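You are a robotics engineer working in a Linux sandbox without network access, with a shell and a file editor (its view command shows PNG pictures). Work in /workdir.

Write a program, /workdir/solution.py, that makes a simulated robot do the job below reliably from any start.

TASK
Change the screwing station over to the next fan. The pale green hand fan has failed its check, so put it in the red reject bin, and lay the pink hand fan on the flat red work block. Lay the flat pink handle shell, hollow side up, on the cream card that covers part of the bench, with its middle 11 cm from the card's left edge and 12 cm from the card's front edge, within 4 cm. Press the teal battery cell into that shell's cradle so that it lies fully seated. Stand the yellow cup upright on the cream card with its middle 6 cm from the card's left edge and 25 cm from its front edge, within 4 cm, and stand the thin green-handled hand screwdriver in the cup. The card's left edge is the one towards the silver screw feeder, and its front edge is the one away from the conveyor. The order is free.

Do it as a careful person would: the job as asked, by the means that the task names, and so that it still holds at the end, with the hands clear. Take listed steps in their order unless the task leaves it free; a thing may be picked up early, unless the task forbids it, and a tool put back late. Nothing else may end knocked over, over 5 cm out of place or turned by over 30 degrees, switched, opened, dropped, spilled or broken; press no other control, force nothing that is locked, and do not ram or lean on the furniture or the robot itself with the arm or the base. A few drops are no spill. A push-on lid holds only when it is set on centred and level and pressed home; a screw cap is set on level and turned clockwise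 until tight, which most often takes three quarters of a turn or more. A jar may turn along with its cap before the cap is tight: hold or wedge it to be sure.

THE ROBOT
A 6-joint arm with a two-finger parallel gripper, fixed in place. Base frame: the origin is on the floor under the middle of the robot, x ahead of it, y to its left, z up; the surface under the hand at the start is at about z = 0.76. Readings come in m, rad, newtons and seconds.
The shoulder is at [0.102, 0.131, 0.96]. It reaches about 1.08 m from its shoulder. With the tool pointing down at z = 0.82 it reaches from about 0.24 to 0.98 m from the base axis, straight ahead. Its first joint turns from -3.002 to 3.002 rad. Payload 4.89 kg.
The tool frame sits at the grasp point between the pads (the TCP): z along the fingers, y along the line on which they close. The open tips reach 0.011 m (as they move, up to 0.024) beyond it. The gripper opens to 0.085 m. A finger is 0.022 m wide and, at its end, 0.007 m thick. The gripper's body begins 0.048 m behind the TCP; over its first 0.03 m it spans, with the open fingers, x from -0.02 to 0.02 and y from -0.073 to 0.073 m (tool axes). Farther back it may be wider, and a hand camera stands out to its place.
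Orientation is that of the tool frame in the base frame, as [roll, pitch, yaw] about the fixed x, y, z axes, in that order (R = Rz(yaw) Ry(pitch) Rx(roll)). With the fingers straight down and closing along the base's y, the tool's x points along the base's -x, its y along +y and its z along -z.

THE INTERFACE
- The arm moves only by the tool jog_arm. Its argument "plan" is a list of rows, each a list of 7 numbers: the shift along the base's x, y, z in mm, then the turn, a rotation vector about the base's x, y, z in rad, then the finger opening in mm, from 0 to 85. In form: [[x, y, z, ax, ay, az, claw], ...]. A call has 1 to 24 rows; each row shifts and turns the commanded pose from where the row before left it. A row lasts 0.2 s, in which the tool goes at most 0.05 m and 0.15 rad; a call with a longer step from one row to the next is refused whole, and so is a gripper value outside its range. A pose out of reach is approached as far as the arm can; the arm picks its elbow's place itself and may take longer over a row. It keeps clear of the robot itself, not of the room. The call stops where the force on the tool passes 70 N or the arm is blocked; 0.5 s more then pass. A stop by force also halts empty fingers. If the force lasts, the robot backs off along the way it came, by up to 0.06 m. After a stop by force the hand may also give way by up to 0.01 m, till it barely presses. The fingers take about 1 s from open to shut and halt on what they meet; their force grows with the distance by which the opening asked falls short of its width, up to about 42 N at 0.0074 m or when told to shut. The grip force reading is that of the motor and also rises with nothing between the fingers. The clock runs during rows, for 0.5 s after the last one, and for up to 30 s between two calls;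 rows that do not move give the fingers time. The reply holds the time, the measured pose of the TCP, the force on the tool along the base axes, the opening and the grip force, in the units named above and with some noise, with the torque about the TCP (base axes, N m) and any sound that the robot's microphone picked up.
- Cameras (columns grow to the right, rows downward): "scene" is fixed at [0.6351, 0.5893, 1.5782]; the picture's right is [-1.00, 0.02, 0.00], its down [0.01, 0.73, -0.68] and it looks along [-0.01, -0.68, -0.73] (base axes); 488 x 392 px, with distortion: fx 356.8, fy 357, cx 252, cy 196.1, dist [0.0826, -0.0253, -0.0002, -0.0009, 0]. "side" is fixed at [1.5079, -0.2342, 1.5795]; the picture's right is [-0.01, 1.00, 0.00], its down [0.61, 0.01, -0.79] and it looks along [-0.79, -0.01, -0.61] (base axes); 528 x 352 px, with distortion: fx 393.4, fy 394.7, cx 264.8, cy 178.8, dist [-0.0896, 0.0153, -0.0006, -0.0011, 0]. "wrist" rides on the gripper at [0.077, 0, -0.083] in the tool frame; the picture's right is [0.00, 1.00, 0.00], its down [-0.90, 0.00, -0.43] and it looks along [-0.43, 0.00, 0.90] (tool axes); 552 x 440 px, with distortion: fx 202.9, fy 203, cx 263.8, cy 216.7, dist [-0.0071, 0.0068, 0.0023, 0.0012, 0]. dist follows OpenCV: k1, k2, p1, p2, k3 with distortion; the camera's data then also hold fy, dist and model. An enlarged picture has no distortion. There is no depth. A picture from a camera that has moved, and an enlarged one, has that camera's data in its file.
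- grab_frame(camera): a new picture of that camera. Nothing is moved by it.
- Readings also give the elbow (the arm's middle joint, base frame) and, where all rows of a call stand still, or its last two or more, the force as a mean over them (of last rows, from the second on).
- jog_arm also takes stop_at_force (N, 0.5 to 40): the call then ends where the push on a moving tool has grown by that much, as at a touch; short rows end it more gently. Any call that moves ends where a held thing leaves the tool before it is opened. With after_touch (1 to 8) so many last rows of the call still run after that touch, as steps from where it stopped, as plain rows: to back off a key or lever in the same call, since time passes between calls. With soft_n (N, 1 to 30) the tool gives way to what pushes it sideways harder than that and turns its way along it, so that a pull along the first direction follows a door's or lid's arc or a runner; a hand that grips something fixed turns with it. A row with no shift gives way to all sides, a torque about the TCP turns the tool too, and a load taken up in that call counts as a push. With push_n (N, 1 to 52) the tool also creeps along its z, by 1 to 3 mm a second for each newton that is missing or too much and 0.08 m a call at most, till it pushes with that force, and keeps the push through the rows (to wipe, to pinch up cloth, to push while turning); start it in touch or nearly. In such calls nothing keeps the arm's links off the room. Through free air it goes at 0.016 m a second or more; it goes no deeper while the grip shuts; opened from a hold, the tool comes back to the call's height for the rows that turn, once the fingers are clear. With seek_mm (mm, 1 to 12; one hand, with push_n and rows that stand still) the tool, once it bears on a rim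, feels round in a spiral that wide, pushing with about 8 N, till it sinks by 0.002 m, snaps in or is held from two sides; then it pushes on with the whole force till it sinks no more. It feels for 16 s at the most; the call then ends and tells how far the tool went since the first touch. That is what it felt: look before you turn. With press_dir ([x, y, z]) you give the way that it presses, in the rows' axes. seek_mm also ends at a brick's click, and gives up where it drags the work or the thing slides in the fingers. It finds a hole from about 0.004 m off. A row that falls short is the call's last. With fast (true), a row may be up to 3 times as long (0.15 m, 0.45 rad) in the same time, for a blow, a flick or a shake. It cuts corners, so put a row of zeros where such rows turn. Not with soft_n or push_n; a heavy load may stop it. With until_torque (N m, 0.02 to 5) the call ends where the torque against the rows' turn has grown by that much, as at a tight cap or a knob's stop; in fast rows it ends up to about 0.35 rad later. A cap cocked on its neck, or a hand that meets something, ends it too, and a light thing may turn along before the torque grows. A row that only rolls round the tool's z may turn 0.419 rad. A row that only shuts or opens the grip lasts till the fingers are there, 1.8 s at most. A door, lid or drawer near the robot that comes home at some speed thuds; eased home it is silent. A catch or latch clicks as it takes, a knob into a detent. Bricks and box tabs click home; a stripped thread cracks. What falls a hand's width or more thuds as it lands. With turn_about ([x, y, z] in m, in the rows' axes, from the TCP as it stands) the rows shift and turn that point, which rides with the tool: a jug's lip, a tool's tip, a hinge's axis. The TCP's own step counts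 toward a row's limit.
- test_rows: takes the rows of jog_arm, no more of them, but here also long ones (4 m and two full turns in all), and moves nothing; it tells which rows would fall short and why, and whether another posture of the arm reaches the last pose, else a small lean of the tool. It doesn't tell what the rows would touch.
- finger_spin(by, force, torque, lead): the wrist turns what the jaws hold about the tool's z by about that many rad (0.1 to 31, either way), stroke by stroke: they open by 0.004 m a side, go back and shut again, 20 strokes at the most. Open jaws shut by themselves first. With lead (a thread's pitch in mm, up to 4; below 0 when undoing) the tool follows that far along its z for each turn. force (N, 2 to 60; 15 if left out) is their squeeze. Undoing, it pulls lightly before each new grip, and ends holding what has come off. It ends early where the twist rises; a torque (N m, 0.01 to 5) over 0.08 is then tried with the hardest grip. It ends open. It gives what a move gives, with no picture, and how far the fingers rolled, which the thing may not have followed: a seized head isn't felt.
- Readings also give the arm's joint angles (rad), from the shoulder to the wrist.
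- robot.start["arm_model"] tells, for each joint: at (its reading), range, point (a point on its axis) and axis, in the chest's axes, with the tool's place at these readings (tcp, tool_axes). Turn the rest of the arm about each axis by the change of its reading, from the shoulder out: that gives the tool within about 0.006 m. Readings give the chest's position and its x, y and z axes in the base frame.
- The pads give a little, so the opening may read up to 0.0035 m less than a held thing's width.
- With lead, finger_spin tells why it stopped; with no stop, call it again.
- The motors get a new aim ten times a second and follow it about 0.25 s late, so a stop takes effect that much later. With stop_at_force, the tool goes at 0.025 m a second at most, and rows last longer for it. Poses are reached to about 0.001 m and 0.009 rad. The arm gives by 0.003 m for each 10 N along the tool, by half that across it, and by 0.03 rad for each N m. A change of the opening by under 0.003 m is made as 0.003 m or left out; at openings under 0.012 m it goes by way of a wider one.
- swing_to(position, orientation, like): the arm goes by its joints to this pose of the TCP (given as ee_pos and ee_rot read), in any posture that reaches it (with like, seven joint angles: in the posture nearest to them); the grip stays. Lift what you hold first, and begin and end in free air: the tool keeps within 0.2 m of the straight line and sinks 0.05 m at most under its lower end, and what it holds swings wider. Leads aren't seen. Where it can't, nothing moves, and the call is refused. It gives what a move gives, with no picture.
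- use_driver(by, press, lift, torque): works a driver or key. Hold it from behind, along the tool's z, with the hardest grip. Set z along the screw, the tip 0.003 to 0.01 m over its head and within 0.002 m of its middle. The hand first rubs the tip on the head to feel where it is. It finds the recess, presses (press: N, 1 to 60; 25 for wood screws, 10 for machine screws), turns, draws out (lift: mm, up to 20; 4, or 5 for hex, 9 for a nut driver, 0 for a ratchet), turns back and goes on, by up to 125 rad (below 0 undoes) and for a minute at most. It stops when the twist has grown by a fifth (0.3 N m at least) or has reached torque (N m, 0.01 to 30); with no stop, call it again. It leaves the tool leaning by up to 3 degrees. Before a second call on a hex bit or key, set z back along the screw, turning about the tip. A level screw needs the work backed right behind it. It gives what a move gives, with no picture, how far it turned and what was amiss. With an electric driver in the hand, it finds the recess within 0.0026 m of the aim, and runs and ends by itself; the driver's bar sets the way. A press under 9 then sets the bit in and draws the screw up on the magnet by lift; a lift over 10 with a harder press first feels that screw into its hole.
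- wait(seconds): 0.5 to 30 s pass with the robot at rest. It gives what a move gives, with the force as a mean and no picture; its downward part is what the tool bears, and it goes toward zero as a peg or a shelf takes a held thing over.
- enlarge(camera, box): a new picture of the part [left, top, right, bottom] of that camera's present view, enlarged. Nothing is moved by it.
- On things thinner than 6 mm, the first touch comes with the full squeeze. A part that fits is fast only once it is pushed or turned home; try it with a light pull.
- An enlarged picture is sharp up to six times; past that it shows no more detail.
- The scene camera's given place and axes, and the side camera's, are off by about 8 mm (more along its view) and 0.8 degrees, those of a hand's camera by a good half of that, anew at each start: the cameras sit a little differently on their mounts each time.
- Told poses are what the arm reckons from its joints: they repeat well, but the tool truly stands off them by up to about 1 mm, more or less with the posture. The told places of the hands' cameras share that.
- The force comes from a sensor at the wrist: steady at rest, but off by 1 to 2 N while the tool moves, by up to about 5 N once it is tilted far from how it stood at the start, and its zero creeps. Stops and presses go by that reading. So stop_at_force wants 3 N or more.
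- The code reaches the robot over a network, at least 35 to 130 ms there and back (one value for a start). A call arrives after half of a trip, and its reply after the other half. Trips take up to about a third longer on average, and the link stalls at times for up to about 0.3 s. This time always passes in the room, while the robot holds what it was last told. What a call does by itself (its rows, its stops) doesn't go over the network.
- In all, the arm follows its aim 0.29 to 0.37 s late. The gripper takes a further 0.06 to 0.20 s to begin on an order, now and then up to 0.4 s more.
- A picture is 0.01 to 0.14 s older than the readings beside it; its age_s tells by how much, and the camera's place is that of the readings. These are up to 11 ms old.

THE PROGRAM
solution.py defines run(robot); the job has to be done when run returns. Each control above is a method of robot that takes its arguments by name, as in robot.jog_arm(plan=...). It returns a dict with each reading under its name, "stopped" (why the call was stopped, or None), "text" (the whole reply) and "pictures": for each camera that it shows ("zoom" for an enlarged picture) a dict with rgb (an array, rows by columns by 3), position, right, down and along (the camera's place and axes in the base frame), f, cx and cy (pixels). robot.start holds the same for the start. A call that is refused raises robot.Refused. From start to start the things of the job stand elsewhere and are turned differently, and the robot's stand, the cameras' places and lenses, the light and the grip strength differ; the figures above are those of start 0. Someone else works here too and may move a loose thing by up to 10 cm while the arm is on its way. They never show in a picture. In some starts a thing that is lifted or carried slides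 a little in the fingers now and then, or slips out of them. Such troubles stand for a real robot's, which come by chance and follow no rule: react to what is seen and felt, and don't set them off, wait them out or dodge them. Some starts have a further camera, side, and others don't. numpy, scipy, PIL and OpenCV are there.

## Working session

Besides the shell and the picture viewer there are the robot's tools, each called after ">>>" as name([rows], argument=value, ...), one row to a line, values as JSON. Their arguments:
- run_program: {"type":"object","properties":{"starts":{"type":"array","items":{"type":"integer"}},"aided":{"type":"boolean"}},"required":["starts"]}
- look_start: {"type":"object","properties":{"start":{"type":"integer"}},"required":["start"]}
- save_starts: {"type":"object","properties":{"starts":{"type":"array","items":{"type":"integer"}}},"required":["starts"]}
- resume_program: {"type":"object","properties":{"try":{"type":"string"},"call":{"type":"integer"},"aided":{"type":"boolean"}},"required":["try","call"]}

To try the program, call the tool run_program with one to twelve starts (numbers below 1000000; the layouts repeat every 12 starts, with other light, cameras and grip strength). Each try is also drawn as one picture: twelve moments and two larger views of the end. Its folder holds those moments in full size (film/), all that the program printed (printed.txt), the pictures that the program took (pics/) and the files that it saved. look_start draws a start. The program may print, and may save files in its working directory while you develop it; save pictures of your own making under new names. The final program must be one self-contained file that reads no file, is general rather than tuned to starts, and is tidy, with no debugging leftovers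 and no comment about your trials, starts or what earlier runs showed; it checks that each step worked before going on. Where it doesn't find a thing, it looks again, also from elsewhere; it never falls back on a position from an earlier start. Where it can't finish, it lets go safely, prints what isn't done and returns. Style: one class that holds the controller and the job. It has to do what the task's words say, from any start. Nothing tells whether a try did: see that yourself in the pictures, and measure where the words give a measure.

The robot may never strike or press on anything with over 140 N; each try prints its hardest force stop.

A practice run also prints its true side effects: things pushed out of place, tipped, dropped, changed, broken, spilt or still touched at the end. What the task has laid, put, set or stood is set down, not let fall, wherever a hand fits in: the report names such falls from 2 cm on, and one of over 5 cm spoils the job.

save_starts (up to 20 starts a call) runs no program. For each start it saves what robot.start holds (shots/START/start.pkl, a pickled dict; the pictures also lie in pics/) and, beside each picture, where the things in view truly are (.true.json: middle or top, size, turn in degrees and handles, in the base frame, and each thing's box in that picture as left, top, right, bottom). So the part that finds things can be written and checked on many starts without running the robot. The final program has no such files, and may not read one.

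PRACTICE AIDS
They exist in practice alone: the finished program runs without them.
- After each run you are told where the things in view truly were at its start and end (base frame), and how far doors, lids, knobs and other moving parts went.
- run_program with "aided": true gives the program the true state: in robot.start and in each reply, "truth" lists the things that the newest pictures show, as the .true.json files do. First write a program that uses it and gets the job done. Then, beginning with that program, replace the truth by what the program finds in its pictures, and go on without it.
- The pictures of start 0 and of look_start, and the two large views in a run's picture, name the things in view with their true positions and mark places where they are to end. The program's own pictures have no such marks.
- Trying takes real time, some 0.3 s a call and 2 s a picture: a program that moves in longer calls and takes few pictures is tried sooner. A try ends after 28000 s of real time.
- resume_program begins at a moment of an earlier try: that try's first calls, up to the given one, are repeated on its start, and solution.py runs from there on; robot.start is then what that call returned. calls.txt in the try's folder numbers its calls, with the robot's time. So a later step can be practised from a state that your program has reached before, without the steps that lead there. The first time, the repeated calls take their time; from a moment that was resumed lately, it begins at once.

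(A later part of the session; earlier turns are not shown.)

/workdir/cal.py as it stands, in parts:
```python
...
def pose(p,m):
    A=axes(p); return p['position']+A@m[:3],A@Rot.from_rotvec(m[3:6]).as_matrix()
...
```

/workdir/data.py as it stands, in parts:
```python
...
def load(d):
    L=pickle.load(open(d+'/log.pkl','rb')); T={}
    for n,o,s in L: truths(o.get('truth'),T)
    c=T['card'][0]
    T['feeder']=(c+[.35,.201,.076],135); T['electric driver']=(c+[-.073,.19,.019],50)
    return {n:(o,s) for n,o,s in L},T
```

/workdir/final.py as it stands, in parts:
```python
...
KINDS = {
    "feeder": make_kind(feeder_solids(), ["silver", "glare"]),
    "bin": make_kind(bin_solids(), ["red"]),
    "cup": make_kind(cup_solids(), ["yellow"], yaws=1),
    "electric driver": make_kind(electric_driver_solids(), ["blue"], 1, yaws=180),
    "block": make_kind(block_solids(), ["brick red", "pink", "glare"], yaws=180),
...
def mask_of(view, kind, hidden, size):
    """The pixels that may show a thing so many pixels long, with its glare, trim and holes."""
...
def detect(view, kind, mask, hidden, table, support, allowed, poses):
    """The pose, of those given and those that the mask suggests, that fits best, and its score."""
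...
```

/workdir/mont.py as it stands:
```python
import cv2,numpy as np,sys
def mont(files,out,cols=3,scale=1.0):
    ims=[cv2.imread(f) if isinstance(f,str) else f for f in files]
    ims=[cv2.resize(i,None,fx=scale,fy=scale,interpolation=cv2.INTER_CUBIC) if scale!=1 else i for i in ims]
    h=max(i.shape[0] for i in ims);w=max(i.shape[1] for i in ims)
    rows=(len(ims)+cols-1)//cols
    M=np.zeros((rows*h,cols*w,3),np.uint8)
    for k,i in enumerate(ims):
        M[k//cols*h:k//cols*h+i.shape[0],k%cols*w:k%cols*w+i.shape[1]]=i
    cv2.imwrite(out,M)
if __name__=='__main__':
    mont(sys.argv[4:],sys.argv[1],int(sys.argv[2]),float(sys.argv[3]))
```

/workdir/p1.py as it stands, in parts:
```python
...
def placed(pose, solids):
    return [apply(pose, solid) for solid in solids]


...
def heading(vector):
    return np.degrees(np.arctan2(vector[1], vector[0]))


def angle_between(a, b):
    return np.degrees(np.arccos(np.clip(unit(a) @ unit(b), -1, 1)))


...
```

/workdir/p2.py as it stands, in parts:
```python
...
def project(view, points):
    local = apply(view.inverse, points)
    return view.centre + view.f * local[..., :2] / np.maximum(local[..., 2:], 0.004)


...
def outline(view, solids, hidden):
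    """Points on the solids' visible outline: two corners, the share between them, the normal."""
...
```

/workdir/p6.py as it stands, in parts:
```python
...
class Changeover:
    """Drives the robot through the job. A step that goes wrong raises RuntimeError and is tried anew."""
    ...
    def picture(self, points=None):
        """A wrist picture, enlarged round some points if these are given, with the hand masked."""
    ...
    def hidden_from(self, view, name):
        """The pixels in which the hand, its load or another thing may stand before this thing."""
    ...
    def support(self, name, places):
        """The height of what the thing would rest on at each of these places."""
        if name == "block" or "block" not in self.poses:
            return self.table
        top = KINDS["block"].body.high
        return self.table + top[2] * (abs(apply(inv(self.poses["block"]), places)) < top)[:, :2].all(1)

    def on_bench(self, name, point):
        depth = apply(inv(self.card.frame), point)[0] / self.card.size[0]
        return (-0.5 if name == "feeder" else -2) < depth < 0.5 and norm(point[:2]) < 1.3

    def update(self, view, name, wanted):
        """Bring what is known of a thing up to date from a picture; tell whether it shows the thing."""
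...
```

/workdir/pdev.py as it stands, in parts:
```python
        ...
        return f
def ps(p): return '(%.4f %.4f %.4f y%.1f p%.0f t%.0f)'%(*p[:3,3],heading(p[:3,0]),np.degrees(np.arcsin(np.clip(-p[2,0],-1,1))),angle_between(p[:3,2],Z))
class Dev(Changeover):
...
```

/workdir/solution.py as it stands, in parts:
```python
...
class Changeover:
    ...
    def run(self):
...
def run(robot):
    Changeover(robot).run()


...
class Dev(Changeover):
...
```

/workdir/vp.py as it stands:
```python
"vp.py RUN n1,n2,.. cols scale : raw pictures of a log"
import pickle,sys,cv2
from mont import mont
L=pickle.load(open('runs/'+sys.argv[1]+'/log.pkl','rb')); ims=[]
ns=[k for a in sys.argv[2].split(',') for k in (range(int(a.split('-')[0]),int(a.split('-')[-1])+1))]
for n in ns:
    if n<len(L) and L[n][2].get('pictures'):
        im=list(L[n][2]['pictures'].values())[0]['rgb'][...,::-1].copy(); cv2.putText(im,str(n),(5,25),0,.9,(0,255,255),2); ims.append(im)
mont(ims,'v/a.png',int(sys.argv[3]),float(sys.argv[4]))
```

View /workdir/start0/pics/000_scene.png

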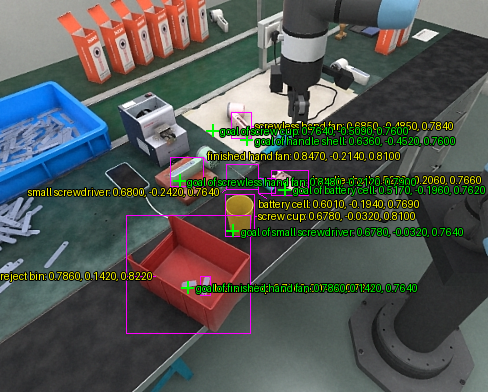

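```bash
cd /workdir && export OMP_NUM_THREADS=1 && python vp.py 007_start0 0-36 4 0.7 && head -120 runs/007_start0/notes.txt | cut -c1-170
```

```text
  1    5.5    jog 23  [0.5585, -0.6591, 1.0992] F [-0.2, 0.3, 0.9] g 85.0 0.0853 0.1  
  1    5.5    truth green fan [0.847, -0.214, 0.81] -135.0
  1    5.5    truth pink fan [0.685, -0.485, 0.784] -57.0
  1    5.5    truth shell [0.528, -0.206, 0.766] -42.0
  1    5.5    truth battery [0.601, -0.194, 0.769] 43.0
  1    5.5    truth cup [0.678, -0.032, 0.81] 28.0
  1    5.5    truth screwdriver [0.68, -0.242, 0.764] -136.0
  3    9.3    jog 14  [0.535, -0.5606, 0.8202] F [0.1, 0.4, 0.2] g 85.0 0.0853 0.1  
  4    9.3 camera [-1.4 -1.3 -6.8] [-0.1  1.1  3.6]
  5   12.4    jog 5  [0.5548, -0.5949, 0.8141] F [0.2, -0.3, 1.0] g 0.0 0.0 31.1  
  6   13.3    jog 1  [0.5548, -0.5949, 0.814] F [0.0, 0.1, 0.5] g 0.0 0.0 31.3  
  7   16.3    jog 23 {'stop_at_force': 4.5} [0.5545, -0.5946, 0.7844] F [-0.3, 0.3, 1.8] g 0.0 0.0 30.3 stopped in row 12: the force on the tool changed by as much as was
  8   18.0    jog 5  [0.5549, -0.5949, 0.8245] F [-0.9, 0.3, -0.2] g 0.0 0.0 30.7  
  8   18.0 table 0.7606161114399516
  8   18.0   see pink fan True (0.6828 -0.4860 0.7606 y-56.3 p-0 t0) 0.92
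  8   18.0 locate feeder
  9   22.6    jog 11  [0.5549, -0.5951, 1.0407] F [-0.4, 0.0, 0.3] g 85.0 0.0853 0.1  
 10   22.6   see electric driver True (0.5365 -0.4006 0.7606 y48.2 p-0 t0) 0.82
 10   22.6   see pink fan True (0.6834 -0.4867 0.7606 y-56.5 p-0 t0) 0.92 d1.0
 11   25.3    jog 5  [0.4994, -0.5943, 1.0402] F [-0.4, 0.2, 0.0] g 85.0 0.0853 0.0  
 13   29.5    jog 13  [0.7108, -0.3821, 1.0409] F [-0.4, 0.1, 0.5] g 85.0 0.0853 0.1  
 14   29.5   see block True (0.8451 -0.2141 0.7606 y47.7 p-0 t0) 0.70
 14   29.5   see green fan True (0.8405 -0.2207 0.7938 y-137.6 p-3 t4) 0.80
 14   29.5   see pink fan True (0.6841 -0.4878 0.7639 y-57.4 p-3 t3) 0.93 d3.5
 14   29.5   see battery True (0.5979 -0.1943 0.7606 y132.2 p-0 t0) 0.78
 14   29.5   see screwdriver True (0.6790 -0.2446 0.7606 y-46.3 p-0 t0) 0.87
 15   36.3    jog 22  [0.2874, -0.8067, 1.0401] F [0.0, 0.8, 0.5] g 85.0 0.0853 0.1  
 17   40.9    jog 17  [0.2875, -0.3819, 1.041] F [-0.5, 0.3, 0.9] g 85.0 0.0853 0.0  
 18   40.9   see battery True (0.5959 -0.1968 0.7606 y132.8 p-0 t0) 0.94 d3.2
 18   40.9   see shell True (0.5228 -0.2079 0.7606 y-41.3 p-0 t0) 0.87
 19   45.2    jog 13  [0.4994, -0.1699, 1.0412] F [-0.9, -0.1, 0.6] g 85.0 0.0853 0.1  
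 20   45.2   see bin True (0.7902 0.1370 0.7606 y-32.1 p-0 t0) 0.82
 20   45.2   see cup True (0.6765 -0.0331 0.7606 y2.2 p-0 t0) 0.93
 20   45.2   see shell True (0.5258 -0.2076 0.7606 y-44.0 p-0 t0) 0.88 d2.9
 21   52.0    jog 22  [0.0747, -0.5947, 1.0413] F [0.1, 0.4, 0.4] g 85.0 0.0853 0.0  
 23   58.4    jog 24  [0.759, -0.2423, 1.0402] F [-0.1, 0.0, 0.5] g 85.0 0.0853 0.1  
 24   60.9    jog 9  [0.9072, -0.1661, 1.0401] F [-0.4, 0.0, 0.5] g 85.0 0.0853 0.1  
 25   60.9   see block True (0.8471 -0.2132 0.7606 y47.3 p-0 t0) 0.93 d2.2
 25   60.9   see green fan True (0.8446 -0.2161 0.7906 y-135.8 p-0 t0) 0.84 d6.9
 26   67.9    jog 24  [0.3425, -0.6869, 1.0319] F [-0.4, 0.4, 0.9] g 85.0 0.0853 0.0  
 27   71.6    jog 15  [0.0731, -0.9349, 1.0277] F [-0.8, -0.4, 0.5] g 85.0 0.0853 0.1  
 29   79.2    jog 24  [0.4911, -0.2956, 1.0365] F [-0.6, -0.1, 0.3] g 85.0 0.0853 0.2  
 30   83.9    jog 16  [0.712, 0.042, 1.0404] F [-0.3, -0.7, 0.7] g 85.0 0.0853 0.1  
 31   83.9   see bin True (0.7868 0.1407 0.7606 y-31.0 p-0 t0) 0.92 d5.1
 31   83.9   see battery True (0.6006 -0.1974 0.7606 y133.1 p-0 t0) 0.90 d4.7
 31   83.9   see shell True (0.5259 -0.2084 0.7606 y-42.7 p-0 t0) 0.95 d0.8
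 32   91.8    jog 24  [0.1753, -0.4948, 1.0405] F [0.2, 0.0, 0.4] g 85.0 0.0853 0.0  
 33   96.7    jog 17  [-0.1376, -0.8064, 1.041] F [-0.5, 0.0, 0.1] g 85.0 0.0853 0.0  
 35  103.8    jog 24  [0.364, -0.2962, 1.0405] F [-0.8, -0.2, 0.3] g 85.0 0.0853 0.1  
 36  109.4    jog 24  [0.8984, 0.2469, 1.0396] F [-0.8, 0.2, 0.2] g 85.0 0.0853 0.1  
 37  110.3    jog 1  [0.8983, 0.2466, 1.0401] F [-0.5, 0.8, 0.8] g 85.0 0.0853 0.1  
 38  110.3 locate green fan
 39  115.3    jog 19  [0.8222, -0.2378, 0.9637] F [-0.5, 0.3, 0.6] g 85.0 0.0853 0.0  
 40  115.3   SEE green fan True (0.8444 -0.2144 0.7906 y-134.8 p-0 t0) 0.85 d1.8
 40  115.3 is_done green fan False
 40  115.3 pick green fan
 40  115.3   plan green fan grip (0.8543 -0.2044 0.8304 y-134.8 p-0 t180) 1.8 put (0.8265 0.1169 0.8205 y149.0 p4 t176) thing (0.8169 0.1227 0.7798 y149.0 p4 t4) 0.8s
 41  121.4    jog 16  [0.8546, -0.2043, 0.9009] F [-0.1, 0.4, 0.6] g 85.0 0.0853 0.2  
 42  121.4   SEE green fan True (0.8464 -0.2142 0.7906 y-134.9 p-0 t0) 0.89 d1.9
 42  121.4   see screwdriver True (0.6808 -0.2422 0.7606 y-47.2 p-0 t0) 0.82 d3.0
 42  121.4   plan green fan grip (0.8562 -0.2043 0.8304 y-134.9 p-0 t180) 1.1 put (0.8265 0.1169 0.8205 y149.0 p4 t176) thing (0.8169 0.1227 0.7798 y149.0 p4 t4) 0.8s
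 43  125.8    jog 5  [0.8568, -0.2041, 0.8602] F [-0.9, -0.3, 0.7] g 38.0 0.0377 0.0  
 44  126.7    jog 1  [0.8568, -0.2042, 0.8604] F [-1.1, -0.1, 0.0] g 38.0 0.0377 0.1  
 45  128.8    jog 7 {'stop_at_force': 4.5} [0.8557, -0.2044, 0.8306] F [0.3, 0.2, 0.9] g 38.0 0.0377 0.1  
 46  130.3    jog 1  [0.8556, -0.2044, 0.8308] F [0.5, -0.3, 0.8] g 12.0 0.0241 41.7  
 47  131.8    jog 4  [0.8558, -0.2043, 0.8608] F [0.0, 0.2, -1.0] g 12.0 0.0241 41.5  
 47  131.8    truth green fan [0.847, -0.213, 0.84] -135.0
 47  131.8 put
 47  131.8   plan green fan grip (0.8558 -0.2043 0.8608 y-134.9 p-0 t180) 1.1 put (0.8265 0.1169 0.8205 y149.0 p4 t176) thing (0.8169 0.1227 0.7798 y149.0 p4 t4) 0.1s
 48  137.3    jog 23  [0.7241, 0.1787, 0.9514] F [-0.9, 0.1, -0.1] g 12.0 0.0241 41.9  
 48  137.3    truth green fan [0.715, 0.184, 0.929] 149.0
 49  137.3   SEE bin True (0.7868 0.1407 0.7606 y-31.0 p-0 t0) 0.92 kept
 49  137.3   plan green fan grip (0.7241 0.1787 0.9514 y149.2 p4 t176) 1.1 put (0.8265 0.1169 0.8205 y149.0 p4 t176) thing (0.8169 0.1227 0.7798 y149.0 p4 t4) 0.1s
 50  140.5    jog 9  [0.8256, 0.1169, 0.9511] F [-0.9, 0.7, -0.6] g 12.0 0.0241 42.2  
 50  140.5    truth green fan [0.816, 0.122, 0.93] 149.0
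 51  140.5   load green fan True [0.4 0.  2.6] -3.1
 51  140.5   plan green fan grip (0.8256 0.1169 0.9511 y148.7 p4 t176) 1.1 put (0.8268 0.1167 0.8231 y149.0 p1 t179) thing (0.8169 0.1227 0.7798 y149.0 p4 t4) 0.1s
 52  142.3    jog 4  [0.8271, 0.1171, 0.9543] F [-0.5, -0.3, -0.2] g 12.0 0.0241 42.1  
 52  142.3    truth green fan [0.817, 0.123, 0.933] 149.0
 53  142.3   load green fan False [ 0. -0.  0.] 0.0
 54  151.3    jog 21 {'stop_at_force': 4.5} [0.8269, 0.116, 0.8146] F [-0.6, 0.2, 1.2] g 12.0 0.0241 41.2 stopped in row 21: the force on the tool changed by as much as w
 54  151.3    truth green fan [0.817, 0.122, 0.794] 149.0
 54  151.3 let_go
 55  152.6    jog 1  [0.8269, 0.1161, 0.8146] F [-0.4, 0.5, 0.4] g 38.0 0.0383 0.1  
 55  152.6    truth green fan [0.818, 0.121, 0.787] 149.0
 56  155.1    jog 9  [0.8266, 0.1163, 0.934] F [-1.0, -0.1, 0.3] g 38.0 0.0383 0.0  
 56  155.1 locate green fan
 57  157.6    jog 9  [0.7899, 0.1384, 0.9642] F [-0.1, -0.4, 0.5] g 85.0 0.0853 0.0  
 58  157.6   SEE green fan True (0.8189 0.1211 0.7606 y148.9 p-0 t0) 0.88 d11.0
 58  157.6 is_done green fan True
 58  157.6 locate pink fan
 59  163.8    jog 24  [0.6793, -0.528, 0.9645] F [-0.4, -0.1, 0.0] g 85.0 0.0853 0.1  
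 60  164.7    jog 1  [0.6794, -0.5281, 0.9645] F [-0.9, 0.0, 0.2] g 85.0 0.0853 0.1  
 61  164.7   SEE pink fan True (0.6846 -0.4867 0.7639 y-56.9 p-3 t3) 0.94 d1.2
 61  164.7 is_done pink fan False
 61  164.7 pick pink fan
 61  164.7   plan pink fan grip (0.6765 -0.4739 0.8028 y123.1 p-0 t180) 1.0 put (0.8291 -0.1856 0.8328 y137.2 p0 t180) thing (0.8401 -0.1960 0.7939 y-42.7 p-3 t3) 0.0s
 62  167.5    jog 7  [0.6762, -0.474, 0.8727] F [-0.9, 0.6, 0.9] g 85.0 0.0853 0.1  
 63  167.5   SEE pink fan True (0.6855 -0.4859 0.7639 y-57.2 p-3 t3) 0.94 d1.2
 63  167.5   plan pink fan grip (0.6775 -0.4731 0.8028 y122.8 p-0 t180) 0.9 put (0.8291 -0.1856 0.8328 y137.2 p0 t180) thing (0.8401 -0.1960 0.7939 y-42.7 p-3 t3) 0.1s
 64  170.8    jog 5  [0.6783, -0.4732, 0.8332] F [-0.2, 0.4, 0.7] g 38.0 0.038 0.0  
 65  171.7    jog 1  [0.6782, -0.4732, 0.8333] F [-0.4, 0.2, 1.1] g 38.0 0.038 0.0  
 66  173.8    jog 7 {'stop_at_force': 4.5} [0.677, -0.4733, 0.8019] F [-0.1, -0.5, 0.5] g 38.0 0.038 0.1  
 67  175.1    jog 1  [0.6771, -0.4733, 0.8022] F [-0.2, -0.5, 1.2] g 12.0 0.0241 41.7  
 68  176.6    jog 4  [0.6769, -0.4729, 0.8384] F [-0.3, 0.5, -1.7] g 12.0 0.0241 41.6  
 68  176.6    truth pink fan [0.684, -0.485, 0.82] -57.0
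 68  176.6 put
 68  176.6   plan pink fan grip (0.6769 -0.4729 0.8384 y122.7 p-0 t180) 0.9 put (0.8291 -0.1856 0.8328 y137.2 p0 t180) thing (0.8401 -0.1960 0.7939 y-42.7 p-3 t3) 0.0s
 69  180.9    jog 18  [0.8897, -0.2463, 0.8613] F [-22.1, 1.7, -0.1] g 12.0 0.0249 41.9  
 69  180.9    truth pink fan [0.899, -0.257, 0.843] -47.0
 70  180.9   SEE block True (0.8481 -0.2128 0.7606 y47.6 p-0 t0) 0.94 d1.1
 70  180.9   plan pink fan grip (0.8897 -0.2463 0.8613 y134.7 p-0 t179) 0.9 put (0.8300 -0.1853 0.8328 y137.6 p0 t180) thing (0.8410 -0.1957 0.7939 y-42.4 p-3 t3) 0.0s
 71  183.6    jog 7  [0.8355, -0.1858, 0.8595] F [-0.9, -0.1, -0.7] g 12.0 0.0241 41.6  
 71  183.6    truth pink fan [0.846, -0.195, 0.841] -40.0
 72  183.6   load pink fan False [0. 0. 0.] 0.0
 73  186.9    jog 21 {'stop_at_force': 4.5} [0.8304, -0.1857, 0.8339] F [0.1, 0.1, 1.0] g 12.0 0.0241 42.3 stopped in row 12: the force on the tool changed by as much as 
 73  186.9    truth pink fan [0.84, -0.195, 0.816] -43.0
 73  186.9 let_go
 74  188.2    jog 1  [0.8304, -0.1856, 0.8338] F [-0.2, -0.2, 0.6] g 38.0 0.0383 0.1  
 74  188.2    truth pink fan [0.84, -0.194, 0.812] -39.0
```

View /workdir/v/a.png

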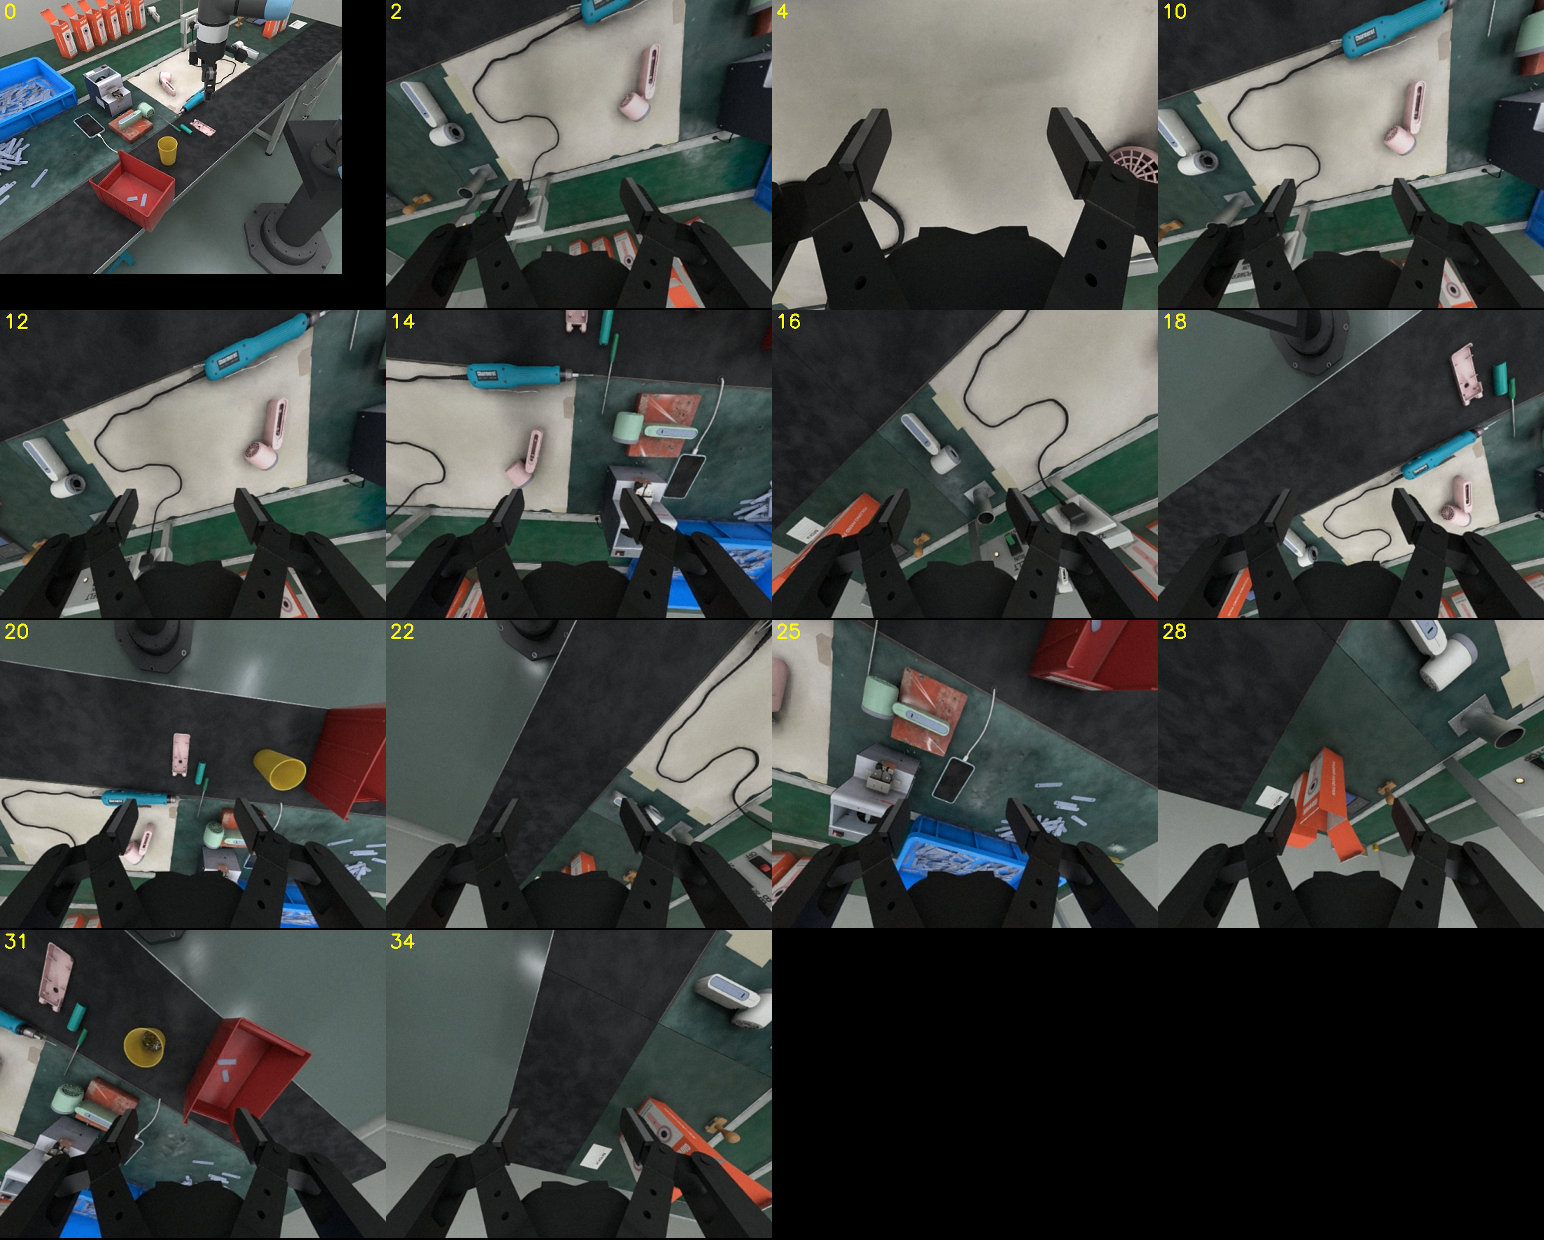

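```bash
cd /workdir && export OMP_NUM_THREADS=1 && cat > snap_old.py <<'E'
import pickle,sys,copy
d='runs/'+sys.argv[1]
exec(open(d+'/solution.py').read())
L=pickle.load(open(d+'/log.pkl','rb'))
class End(BaseException): pass
class Fake:
    class Refused(Exception): pass
    def __init__(s): s.i=0; s.start=L[0][2]
    def __getattr__(s,k):
        def f(**a):
            s.i+=1
            if s.i>=len(L) or L[s.i][0]!=k: raise End()
            return L[s.i][2]
        return f
S={}
def hook(s,what):
    n=len(s.robot.log)-1
    if what=='picture':
        S[n]=copy.deepcopy(dict(camera=s.camera,table=s.table,card=s.card,poses=s.poses,scores=s.scores,grip=s.grip,last_seen=s.last_seen,reading={k:v for k,v in s.reading.items() if k!='pictures'},what='pic'))
    else: S[n]['what']=what
Dev.hook=staticmethod(hook)
f=Fake()
try: run(f,False)
except End: pass
print(f.i,len(S)); pickle.dump(S,open(d+'/snap.pkl','wb'))
print([(n,s['what']) for n,s in S.items()])
E
(time python snap_old.py 007_start0) > o0.txt 2>&1 & (time python snap_old.py 007_start2) > o2.txt 2>&1; wait; cat o0.txt o2.txt
```

```text
 51  140.5   load green fan True [0.4 0.  2.6] -3.1
135  290.5 TROUBLE RuntimeError: the pink fan is nowhere to be seen
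174  374.2 TROUBLE RuntimeError: the pink fan is nowhere to be seen
220  467.0 TROUBLE RuntimeError: the pink fan is nowhere to be seen
262  552.7 TROUBLE RuntimeError: the pink fan is nowhere to be seen
340  714.6   load screwdriver True [-6.1  0.   9.1] -0.0
380 164
[(2, 'pic'), (4, 'pic'), (10, 'look None'), (12, 'look None'), (14, 'look None'), (16, 'look None'), (18, 'look None'), (20, 'look None'), (22, 'look None'), (25, 'look None'), (28, 'look None'), (31, 'look None'), (34, 'look None'), (38, 'look None'), (40, 'look green fan'), (42, 'look green fan'), (49, 'look bin'), (51, 'load'), (53, 'load'), (58, 'look green fan'), (61, 'look pink fan'), (63, 'look pink fan'), (70, 'look block'), (72, 'load'), (77, 'look pink fan'), (78, 'look None'), (80, 'look None'), (82, 'look pink fan'), (83, 'look None'), (85, 'look pink fan'), (87, 'look pink fan'), (88, 'look None'), (90, 'look None'), (92, 'look pink fan'), (93, 'look None'), (95, 'look pink fan'), (96, 'look None'), (98, 'look pink fan'), (99, 'look None'), (101, 'look None'), (103, 'look pink fan'), (104, 'look None'), (106, 'look pink fan'), (107, 'look None'), (109, 'look pink fan'), (110, 'look None'), (112, 'look None'), (114, 'look pink fan'), (115, 'look None'), (117, 'look pink fan'), (118, 'look None'), (120, 'look None'), (122, 'look None'), (125, 'look None'), (127, 'look None'), (129, 'look None'), (131, 'look None'), (133, 'look None'), (135, 'look None'), (139, 'look None'), (141, 'look None'), (143, 'look None'), (145, 'look pink fan'), (146, 'look None'), (148, 'look None'), (150, 'look pink fan'), (151, 'look None'), (153, 'look pink fan'), (154, 'look None'), (156, 'look pink fan'), (157, 'look None'), (159, 'look None'), (161, 'look None'), (164, 'look None'), (166, 'look None'), (168, 'look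 None'), (170, 'look None'), (172, 'look None'), (174, 'look None'), (178, 'look None'), (180, 'look pink fan'), (181, 'look None'), (183, 'look pink fan'), (184, 'look None'), (186, 'look None'), (188, 'look None'), (190, 'look pink fan'), (191, 'look None'), (193, 'look None'), (195, 'look pink fan'), (196, 'look None'), (198, 'look pink fan'), (199, 'look None'), (201, 'look pink fan'), (202, 'look None'), (204, 'look None'), (206, 'look None'), (209, 'look None'), (212, 'look None'), (214, 'look None'), (216, 'look None'), (218, 'look None'), (220, 'look None'), (224, 'look None'), (226, 'look None'), (228, 'look None'), (230, 'look pink fan'), (231, 'look None'), (233, 'look pink fan'), (234, 'look None'), (236, 'look None'), (238, 'look pink fan'), (239, 'look None'), (241, 'look pink fan'), (242, 'look None'), (244, 'look pink fan'), (245, 'look None'), (247, 'look None'), (249, 'look None'), (252, 'look None'), (254, 'look None'), (256, 'look None'), (258, 'look None'), (260, 'look None'), (262, 'look None'), (266, 'look shell'), (268, 'look shell'), (275, 'load'), (280, 'look shell'), (282, 'look battery'), (284, 'look battery'), (291, 'look shell'), (293, 'load'), (298, 'look battery'), (305, 'look battery'), (307, 'look cup'), (309, 'look cup'), (317, 'load'), (322, 'look cup'), (324, 'look screwdriver'), (326, 'look screwdriver'), (334, 'look cup'), (337, 'look cup'), (340, 'load'), (342, 'load'), (348, 'pic'), (350, 'pic'), (353, 'look green fan'), (355, 'look None'), (357, 'look pink fan'), (358, 'look None'), (360, 'look pink fan'), (361, 'look None'), (363, 'look pink fan'), (364, 'look None'), (366, 'look None'), (368, 'look pink fan'), (369, 'look None'), (371, 'look pink fan'), (372, 'look None'), (374, 'look pink fan'), (375, 'look None'), (377, 'look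 None'), (379, 'look pink fan')]

real	2m20.258s
user	2m19.485s
sys	0m0.427s
 52  127.7   load green fan True [3.4 0.  9.2] -2.7
113  249.3   load battery True [-5.7  0.   7. ] -0.4
155  331.6 TROUBLE RuntimeError: the screwdriver slipped out of the fingers
167  352.6 HEARD thud
167  352.6 TROUBLE RuntimeError: the screwdriver slipped out of the fingers
184  385.3   load screwdriver True [-10.5  -0.   15.3] 21.2
186  387.8   load screwdriver True [-8.2  0.  10.4] 10.3
226  483.9 TROUBLE RuntimeError: the green fan is nowhere to be seen
252  558.3 TROUBLE RuntimeError: the green fan is nowhere to be seen
281  642.5 TROUBLE RuntimeError: the green fan is nowhere to be seen
311  717.5 TROUBLE RuntimeError: the green fan is nowhere to be seen
340  784.5 TROUBLE RuntimeError: the green fan is nowhere to be seen
350 133
[(2, 'pic'), (4, 'pic'), (10, 'look feeder'), (11, 'look None'), (13, 'look None'), (15, 'look None'), (17, 'look None'), (19, 'look None'), (21, 'look None'), (23, 'look None'), (25, 'look None'), (28, 'look None'), (31, 'look None'), (33, 'look None'), (35, 'look None'), (38, 'look green fan'), (40, 'look green fan'), (42, 'look green fan'), (50, 'look bin'), (52, 'load'), (54, 'load'), (60, 'look green fan'), (61, 'look None'), (63, 'look None'), (65, 'look green fan'), (68, 'look pink fan'), (70, 'look pink fan'), (77, 'look block'), (79, 'load'), (84, 'look pink fan'), (86, 'look shell'), (88, 'look shell'), (95, 'load'), (100, 'look shell'), (102, 'look battery'), (104, 'look battery'), (111, 'look shell'), (113, 'load'), (115, 'load'), (120, 'look battery'), (121, 'look None'), (123, 'look battery'), (130, 'look battery'), (132, 'look cup'), (134, 'look cup'), (141, 'load'), (146, 'look cup'), (148, 'look screwdriver'), (150, 'look screwdriver'), (158, 'look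 None'), (160, 'look screwdriver'), (162, 'look screwdriver'), (170, 'look None'), (172, 'look screwdriver'), (174, 'look screwdriver'), (182, 'look cup'), (184, 'load'), (186, 'load'), (188, 'load'), (194, 'pic'), (196, 'pic'), (198, 'look green fan'), (199, 'look None'), (201, 'look None'), (203, 'look None'), (205, 'look None'), (207, 'look None'), (209, 'look None'), (211, 'look None'), (213, 'look None'), (215, 'look green fan'), (216, 'look None'), (219, 'look None'), (222, 'look None'), (224, 'look None'), (226, 'look None'), (230, 'look None'), (232, 'look None'), (234, 'look None'), (236, 'look None'), (238, 'look None'), (240, 'look None'), (242, 'look None'), (244, 'look None'), (247, 'look None'), (250, 'look None'), (252, 'look None'), (256, 'look None'), (258, 'look green fan'), (259, 'look None'), (261, 'look None'), (263, 'look None'), (265, 'look None'), (267, 'look None'), (269, 'look None'), (271, 'look None'), (273, 'look None'), (276, 'look None'), (279, 'look None'), (281, 'look None'), (285, 'look None'), (287, 'look None'), (289, 'look green fan'), (290, 'look None'), (292, 'look None'), (294, 'look None'), (296, 'look None'), (298, 'look None'), (300, 'look None'), (302, 'look None'), (304, 'look green fan'), (305, 'look None'), (307, 'look None'), (309, 'look None'), (311, 'look None'), (314, 'look None'), (316, 'look None'), (318, 'look None'), (320, 'look None'), (322, 'look None'), (324, 'look None'), (326, 'look None'), (328, 'look None'), (330, 'look None'), (332, 'look None'), (334, 'look green fan'), (336, 'look green fan'), (337, 'look None'), (340, 'look None'), (343, 'look pink fan'), (345, 'look shell'), (346, 'look None'), (348, 'look None')]

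real	2m10.381s
user	2m8.952s
sys	0m0.250s
```

```bash
cd /workdir && cat t2.py t3.py t4.py data.py mont.py t6.py
```

```text
from dev import *
import sys,time
def run(d,only=None,show=False):
    V,T,w=views(d); card=T['card'][0]; back=np.array([.7071,-.7071,0]); ims=[]; rows=[]
    for n,v in V.items():
        if only and n not in only: continue
        t0=time.time(); in_colours(v,w); poses={}; im=v.rgb[...,::-1].copy()
        for name,kind in KINDS.items():
            def support(p):
                if 'block' not in poses: return .76
                q=apply(inv(poses['block']),p); return .76+.03*(abs(q[:,:2])<[.066,.0745]).all(1)
            level=.76+min(kind.middle[2]+.003,.02)+(.03 if name=='green fan' else 0)
            sol=[np.maximum(s,[-9,-9,level]) for k,p in poses.items() for s in placed(p,KINDS[k].shown) if s[:,2].max()>level]
            hid=v.hidden|grow(silhouette(v,sol),1)
            m=mask_of(v,kind,hid,kind.length*v.f/(v.pose[2,3]-.76))
            p,v.score=detect(v,kind,m,hid,.76,support,lambda s:(-.2 if name=='feeder' else -9)<(s-card)@back<.2 and norm(s[:2])<1.3,[])
            if v.score<.6: p=None
            elif name=='screwdriver': p=tip_first(v,p)
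            tp=shift([*T[name][0][:2],.79 if name=='green fan' else .76])@turn(T[name][1]*Z); sh=share_in_view(v,kind,v.hidden,tp)
            if p is not None:
                poses[name]=p; draw(im,v,placed(p,kind.body.solids if name=='screwdriver' else kind.shown))
                e=apply(inv(tp),p[:3,3]+p[:3,2]*kind.middle[2])-kind.middle[2]*Z; per=360 if name=='screwdriver' else max(len(kind.yaws)*15,1) if name!='cup' else .01
                ey=(heading(p[:3,0])-T[name][1]+per/2)%per-per/2
                rows.append((d[14:],n,name,sh,v.score,*e*1000,ey,angle_between(p[:3,2],Z)))
                cv2.putText(im,'%s %.2f'%(name[:5],v.score),tuple(np.int32(project(v,p[:3,3]))),0,.5,(255,255,255),2)
            elif sh>.5: rows.append((d[14:],n,name,sh,0,*[np.nan]*5))
        ims.append(im)
        if show: print(n,'%.1fs'%(time.time()-t0))
    if show:
        mont(ims,'v/a.png',4,.8)
        for r in rows: print('%s %-8s %-12s vis %.2f sc %.2f  e %.1f %.1f %.1f yaw %.1f tilt %.0f'%r)
    return rows
if __name__=='__main__':
    if sys.argv[1]=='all':
        from multiprocessing import Pool
        rows=sum(Pool(2).map(run,sorted(ref)),[]); pickle.dump(rows,open('rows.pkl','wb'))
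    else: run('runs/006_start'+sys.argv[1],sys.argv[2].split(',') if len(sys.argv)>2 else None,True)
import pickle,numpy as np
rows=pickle.load(open('rows.pkl','rb'))
own={'bin':'bin','green':'green fan','cup':'cup','batt':'battery','drv':'screwdriver','shell':'shell','pink':'pink fan','greenhi':'block','midw':'feeder','cardw':'feeder'}
for n,k in own.items():
    A=np.array([r[3:] for r in rows if r[1]==n and r[2]==k]); print(n,k,len(A),'sc',A[:,1].min().round(2),'mean',np.nanmean(A[:,2:],0).round(1),'sd',np.nanstd(A[:,2:],0).round(1))
for r in rows:
    if (r[4]==0 and r[3]>.85) or np.hypot(r[5],r[6])>25 or (r[3]>.8 and (abs(r[8])>15 or abs(r[7])>12)): print('%s %-8s %-12s vis %.2f sc %.2f  e %.0f %.0f %.0f yaw %.0f tilt %.0f'%r)
from dev import *
import sys
ims=[]
for a in sys.argv[1:]:
    s,n,k=a.split(':'); k=[q for q in KINDS if q.startswith(k)][0]
    V,T,w=views('runs/006_start'+s); v=in_colours(V[n],w); kind=KINDS[k]
    m=mask_of(v,kind,v.hidden,kind.length*v.f/(v.pose[2,3]-.76))
    im=v.rgb[...,::-1]//2; im[m]=(0,255,255); im[m&v.masks[kind.colours[0]]]=(255,0,255)
    ims+=[v.rgb[...,::-1].copy(),im]; print(a,w)
mont(ims,'v/a.png',4,.8)
import pickle,glob,numpy as np
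NAMES={'finished hand fan':('green fan',0),'screwless hand fan':('pink fan',0),'handle shell':('shell',0),'battery cell':('battery',90),'screw cup':('cup',0),'small screwdriver':('screwdriver',90),'reject binT':('bin',-90),'red work blockT':('block',3),'cream card coverT':('card',0),'electric screwdriver':('electric driver',180),'screw feeder':('feeder',0)}
def truths(things,T=None):
    T={} if T is None else T
    for t in things or []:
        k=t['name']+('T' if 'top' in t else '')
        if k in NAMES:
            p=np.array(t.get('centre',t.get('top')))
            if k=='finished hand fan' and p[1]<-.7: continue
            T[NAMES[k][0]]=(p,t['yaw']+NAMES[k][1])
    return T
def load(d):
    L=pickle.load(open(d+'/log.pkl','rb')); T={}
    for n,o,s in L: truths(o.get('truth'),T)
    c=T['card'][0]
    T['feeder']=(c+[.35,.201,.076],135); T['electric driver']=(c+[-.073,.19,.019],50)
    return {n:(o,s) for n,o,s in L},T
import cv2,numpy as np,sys
def mont(files,out,cols=3,scale=1.0):
    ims=[cv2.imread(f) if isinstance(f,str) else f for f in files]
    ims=[cv2.resize(i,None,fx=scale,fy=scale,interpolation=cv2.INTER_CUBIC) if scale!=1 else i for i in ims]
    h=max(i.shape[0] for i in ims);w=max(i.shape[1] for i in ims)
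    rows=(len(ims)+cols-1)//cols
    M=np.zeros((rows*h,cols*w,3),np.uint8)
    for k,i in enumerate(ims):
        M[k//cols*h:k//cols*h+i.shape[0],k%cols*w:k%cols*w+i.shape[1]]=i
    cv2.imwrite(out,M)
if __name__=='__main__':
    mont(sys.argv[4:],sys.argv[1],int(sys.argv[2]),float(sys.argv[3]))
from devsol import *
from data import truths
import json,glob,sys
for s in map(int,sys.argv[1].split(',')):
    o=pickle.load(open(f'shots/{s}/start.pkl','rb')); T={}
    for f in glob.glob(f'shots/{s}/pics/*.true.json'):
        j=json.load(open(f)); truths(j if isinstance(j,list) else j['things'],T)
    c=T['card'][0]; T['feeder']=(c+[.35,.201,.076],135); T['electric driver']=(c+[-.073,.19,.019],50); T.setdefault('block',(c+[.233,.375,0],-132))
    if 'bin' not in T: continue
    J=Changeover(SimpleNamespace(start=o)); J.card=SimpleNamespace(frame=shift(c)@turn(-45*Z)@shift([.02,-.08,0]),size=np.array([.44,.6]))
    J.poses={k:shift([*T[k][0][:2],.79 if k=='green fan' else .76])@turn(T[k][1]*Z) for k in KINDS}
    for n in STEPS if len(sys.argv)<3 else sys.argv[2:]:
        t=time.time(); g=J.choose_grip(n); tool=J.plan([g],J.goals(n,g.origin))[1]
        print(s,n,'grip',ps(g.tool),'%.1f'%g.cost,'roll %.0f'%posture_of(g.tool)[1],'put',ps(tool),'%.3f %.0f'%posture_of(tool),'thing',ps(inv(J.home(n))@tool@g.held),'room %.4f'%J.room(tool,g.wide,g,(n,)),'%.1fs'%(time.time()-t)); J.poses[n]=tool@g.held
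```

```bash
cd /workdir && export OMP_NUM_THREADS=1 && cat > rp.py <<'E'
"offline: job(run,n) -> a Changeover with the state at picture n, and that picture's view"
import pickle,copy,sys,functools
exec(''.join(open(f).read() for f in ['p1.py','p1b.py','p2.py','p3.py','p4.py','p5.py','p6.py']))
from mont import mont
@functools.lru_cache(2)
def data(run): return pickle.load(open(f'runs/{run}/log.pkl','rb')),pickle.load(open(f'runs/{run}/snap.pkl','rb'))
def job(run,n):
    L,S=data(run); f=lambda **a:L[n][2]
    J=Changeover(SimpleNamespace(start=L[0][2],grab_frame=f,enlarge=f))
    s=copy.deepcopy(S[n]); J.what=s.pop('what'); vars(J).update(s)
    P=L[n][2]['pictures']; p=list(P.values())[0]; P['wrist']=P['zoom']=p
    return J,J.picture()
def draw(im,view,solids,col=(0,255,255)):
    a,b,t,n=outline(view,solids,np.zeros_like(view.hidden)); P=project(view,np.vstack(solids)); q=P[a]*(1-t)+P[b]*t
    for p in q: cv2.circle(im,tuple(np.int32(p*8)),5,col,-1,cv2.LINE_AA,3)
def bgr(v,t=''):
    im=v.rgb[...,::-1].copy(); cv2.putText(im,str(t),(5,25),0,.8,(0,255,255),2); return im
def ps(p): return 'None' if p is None else '(%.4f %.4f %.4f y%.1f p%.0f t%.0f)'%(*p[:3,3],heading(p[:3,0]),np.degrees(np.arcsin(np.clip(-p[2,0],-1,1))),angle_between(p[:3,2],Z))
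def cases(args):
    for a in args:
        r,ns=a.split(':'); r=r if '_' in r else r.replace('.','_start')
        for n in ns.split(','): yield r,int(n)
if __name__=='__main__':
    mont([bgr(job(r,n)[1],'%s:%d'%(r[9:],n)) for r,n in cases(sys.argv[3:])],'v/a.png',int(sys.argv[1]),float(sys.argv[2]))
E
python rp.py 4 0.6 007.2:60,61,345,120,52,113,184,194 007.0:77,293,340,348
```

```text
(no output)
```

View /workdir/v/a.png

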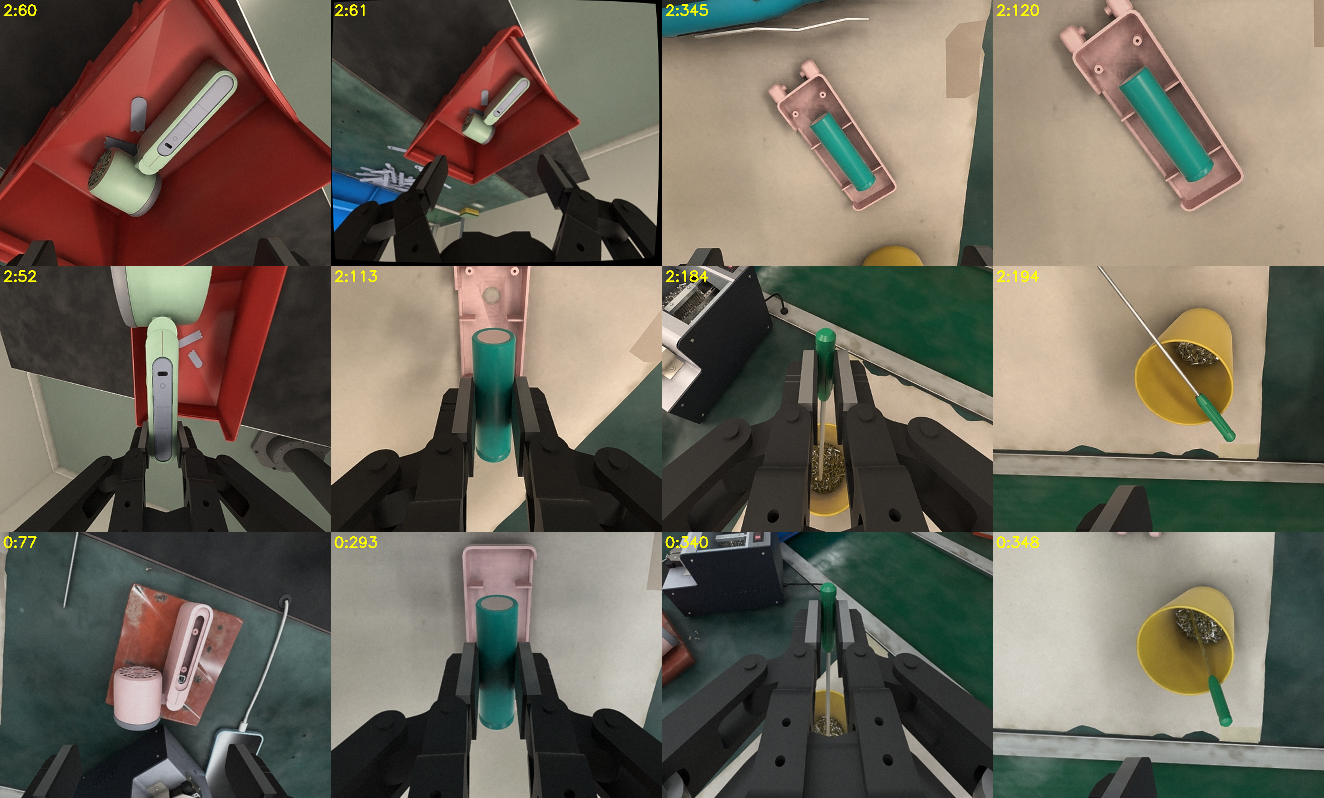

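```bash
cd /workdir && export OMP_NUM_THREADS=1 && cat > rm.py <<'E'
"rm.py name=run:n,n ... : mask and fit of a thing"
from rp import *
ims=[]
for a in sys.argv[1:]:
    k,c=a.split('='); k=[q for q in KINDS if q.startswith(k)][0]; kind=KINDS[k]
    for r,n in cases([c]):
        J,v=job(r,n); hid=J.hidden_from(v,k); m=mask_of(v,kind,hid,kind.length*v.f/(v.pose[2,3]-J.table))
        known=J.poses.get(k)
        p,sc=detect(v,kind,m,hid,J.table,lambda q:J.support(k,q),lambda q:J.on_bench(k,q),[known] if known is not None else [])
        im=v.rgb[...,::-1]//2; im[hid]=(90,40,0); im[m]=(0,200,200); im[m&v.masks[kind.colours[0]]]=(200,0,200); raw=bgr(v,'%s:%d'%(r[9:],n))
        if p is not None: draw(raw,v,placed(p,kind.shown)); draw(im,v,placed(p,kind.shown),(255,255,255))
        print(r,n,k,ps(p),'%.2f'%sc,'known',ps(known),J.card.white.round()); ims+=[raw,im]
mont(ims,'v/a.png',4 if len(ims)<17 else 6,.6 if len(ims)<17 else .45)
E
python rm.py green=007.2:60,198 shell=007.2:345,130 feeder=007.0:25,14 feeder=007.2:10,11
```

```text
007_start2 60 green fan (0.9871 0.2911 0.7820 y-26.8 p8 t13) 0.67 known (0.9902 0.2824 0.7820 y-35.0 p8 t13) [197. 177. 153.]
007_start2 198 green fan (0.7710 -0.3210 0.7602 y-40.5 p-0 t0) 0.47 known (0.7966 -0.3432 0.7798 y169.0 p-10 t90) [197. 177. 153.]
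007_start2 345 shell (0.6747 -0.4863 0.7602 y166.7 p-0 t0) 0.65 known (0.6761 -0.4878 0.7602 y167.4 p-0 t0) [197. 177. 153.]
007_start2 130 shell (0.6745 -0.4867 0.7602 y166.5 p-0 t0) 0.66 known (0.6744 -0.4865 0.7602 y166.4 p-0 t0) [197. 177. 153.]
007_start0 25 feeder (0.9683 -0.3882 0.7606 y135.2 p-0 t0) 0.53 known None [159. 157. 148.]
007_start0 14 feeder (0.9665 -0.3885 0.7606 y138.7 p-0 t0) 0.56 known None [159. 157. 148.]
007_start2 10 feeder (1.0081 -0.4200 0.7602 y135.8 p-0 t0) 0.58 known (0.9905 -0.4501 0.7602 y-1.6 p-0 t0) [197. 177. 153.]
007_start2 11 feeder (1.0074 -0.4203 0.7602 y138.4 p-0 t0) 0.58 known None [197. 177. 153.]
```

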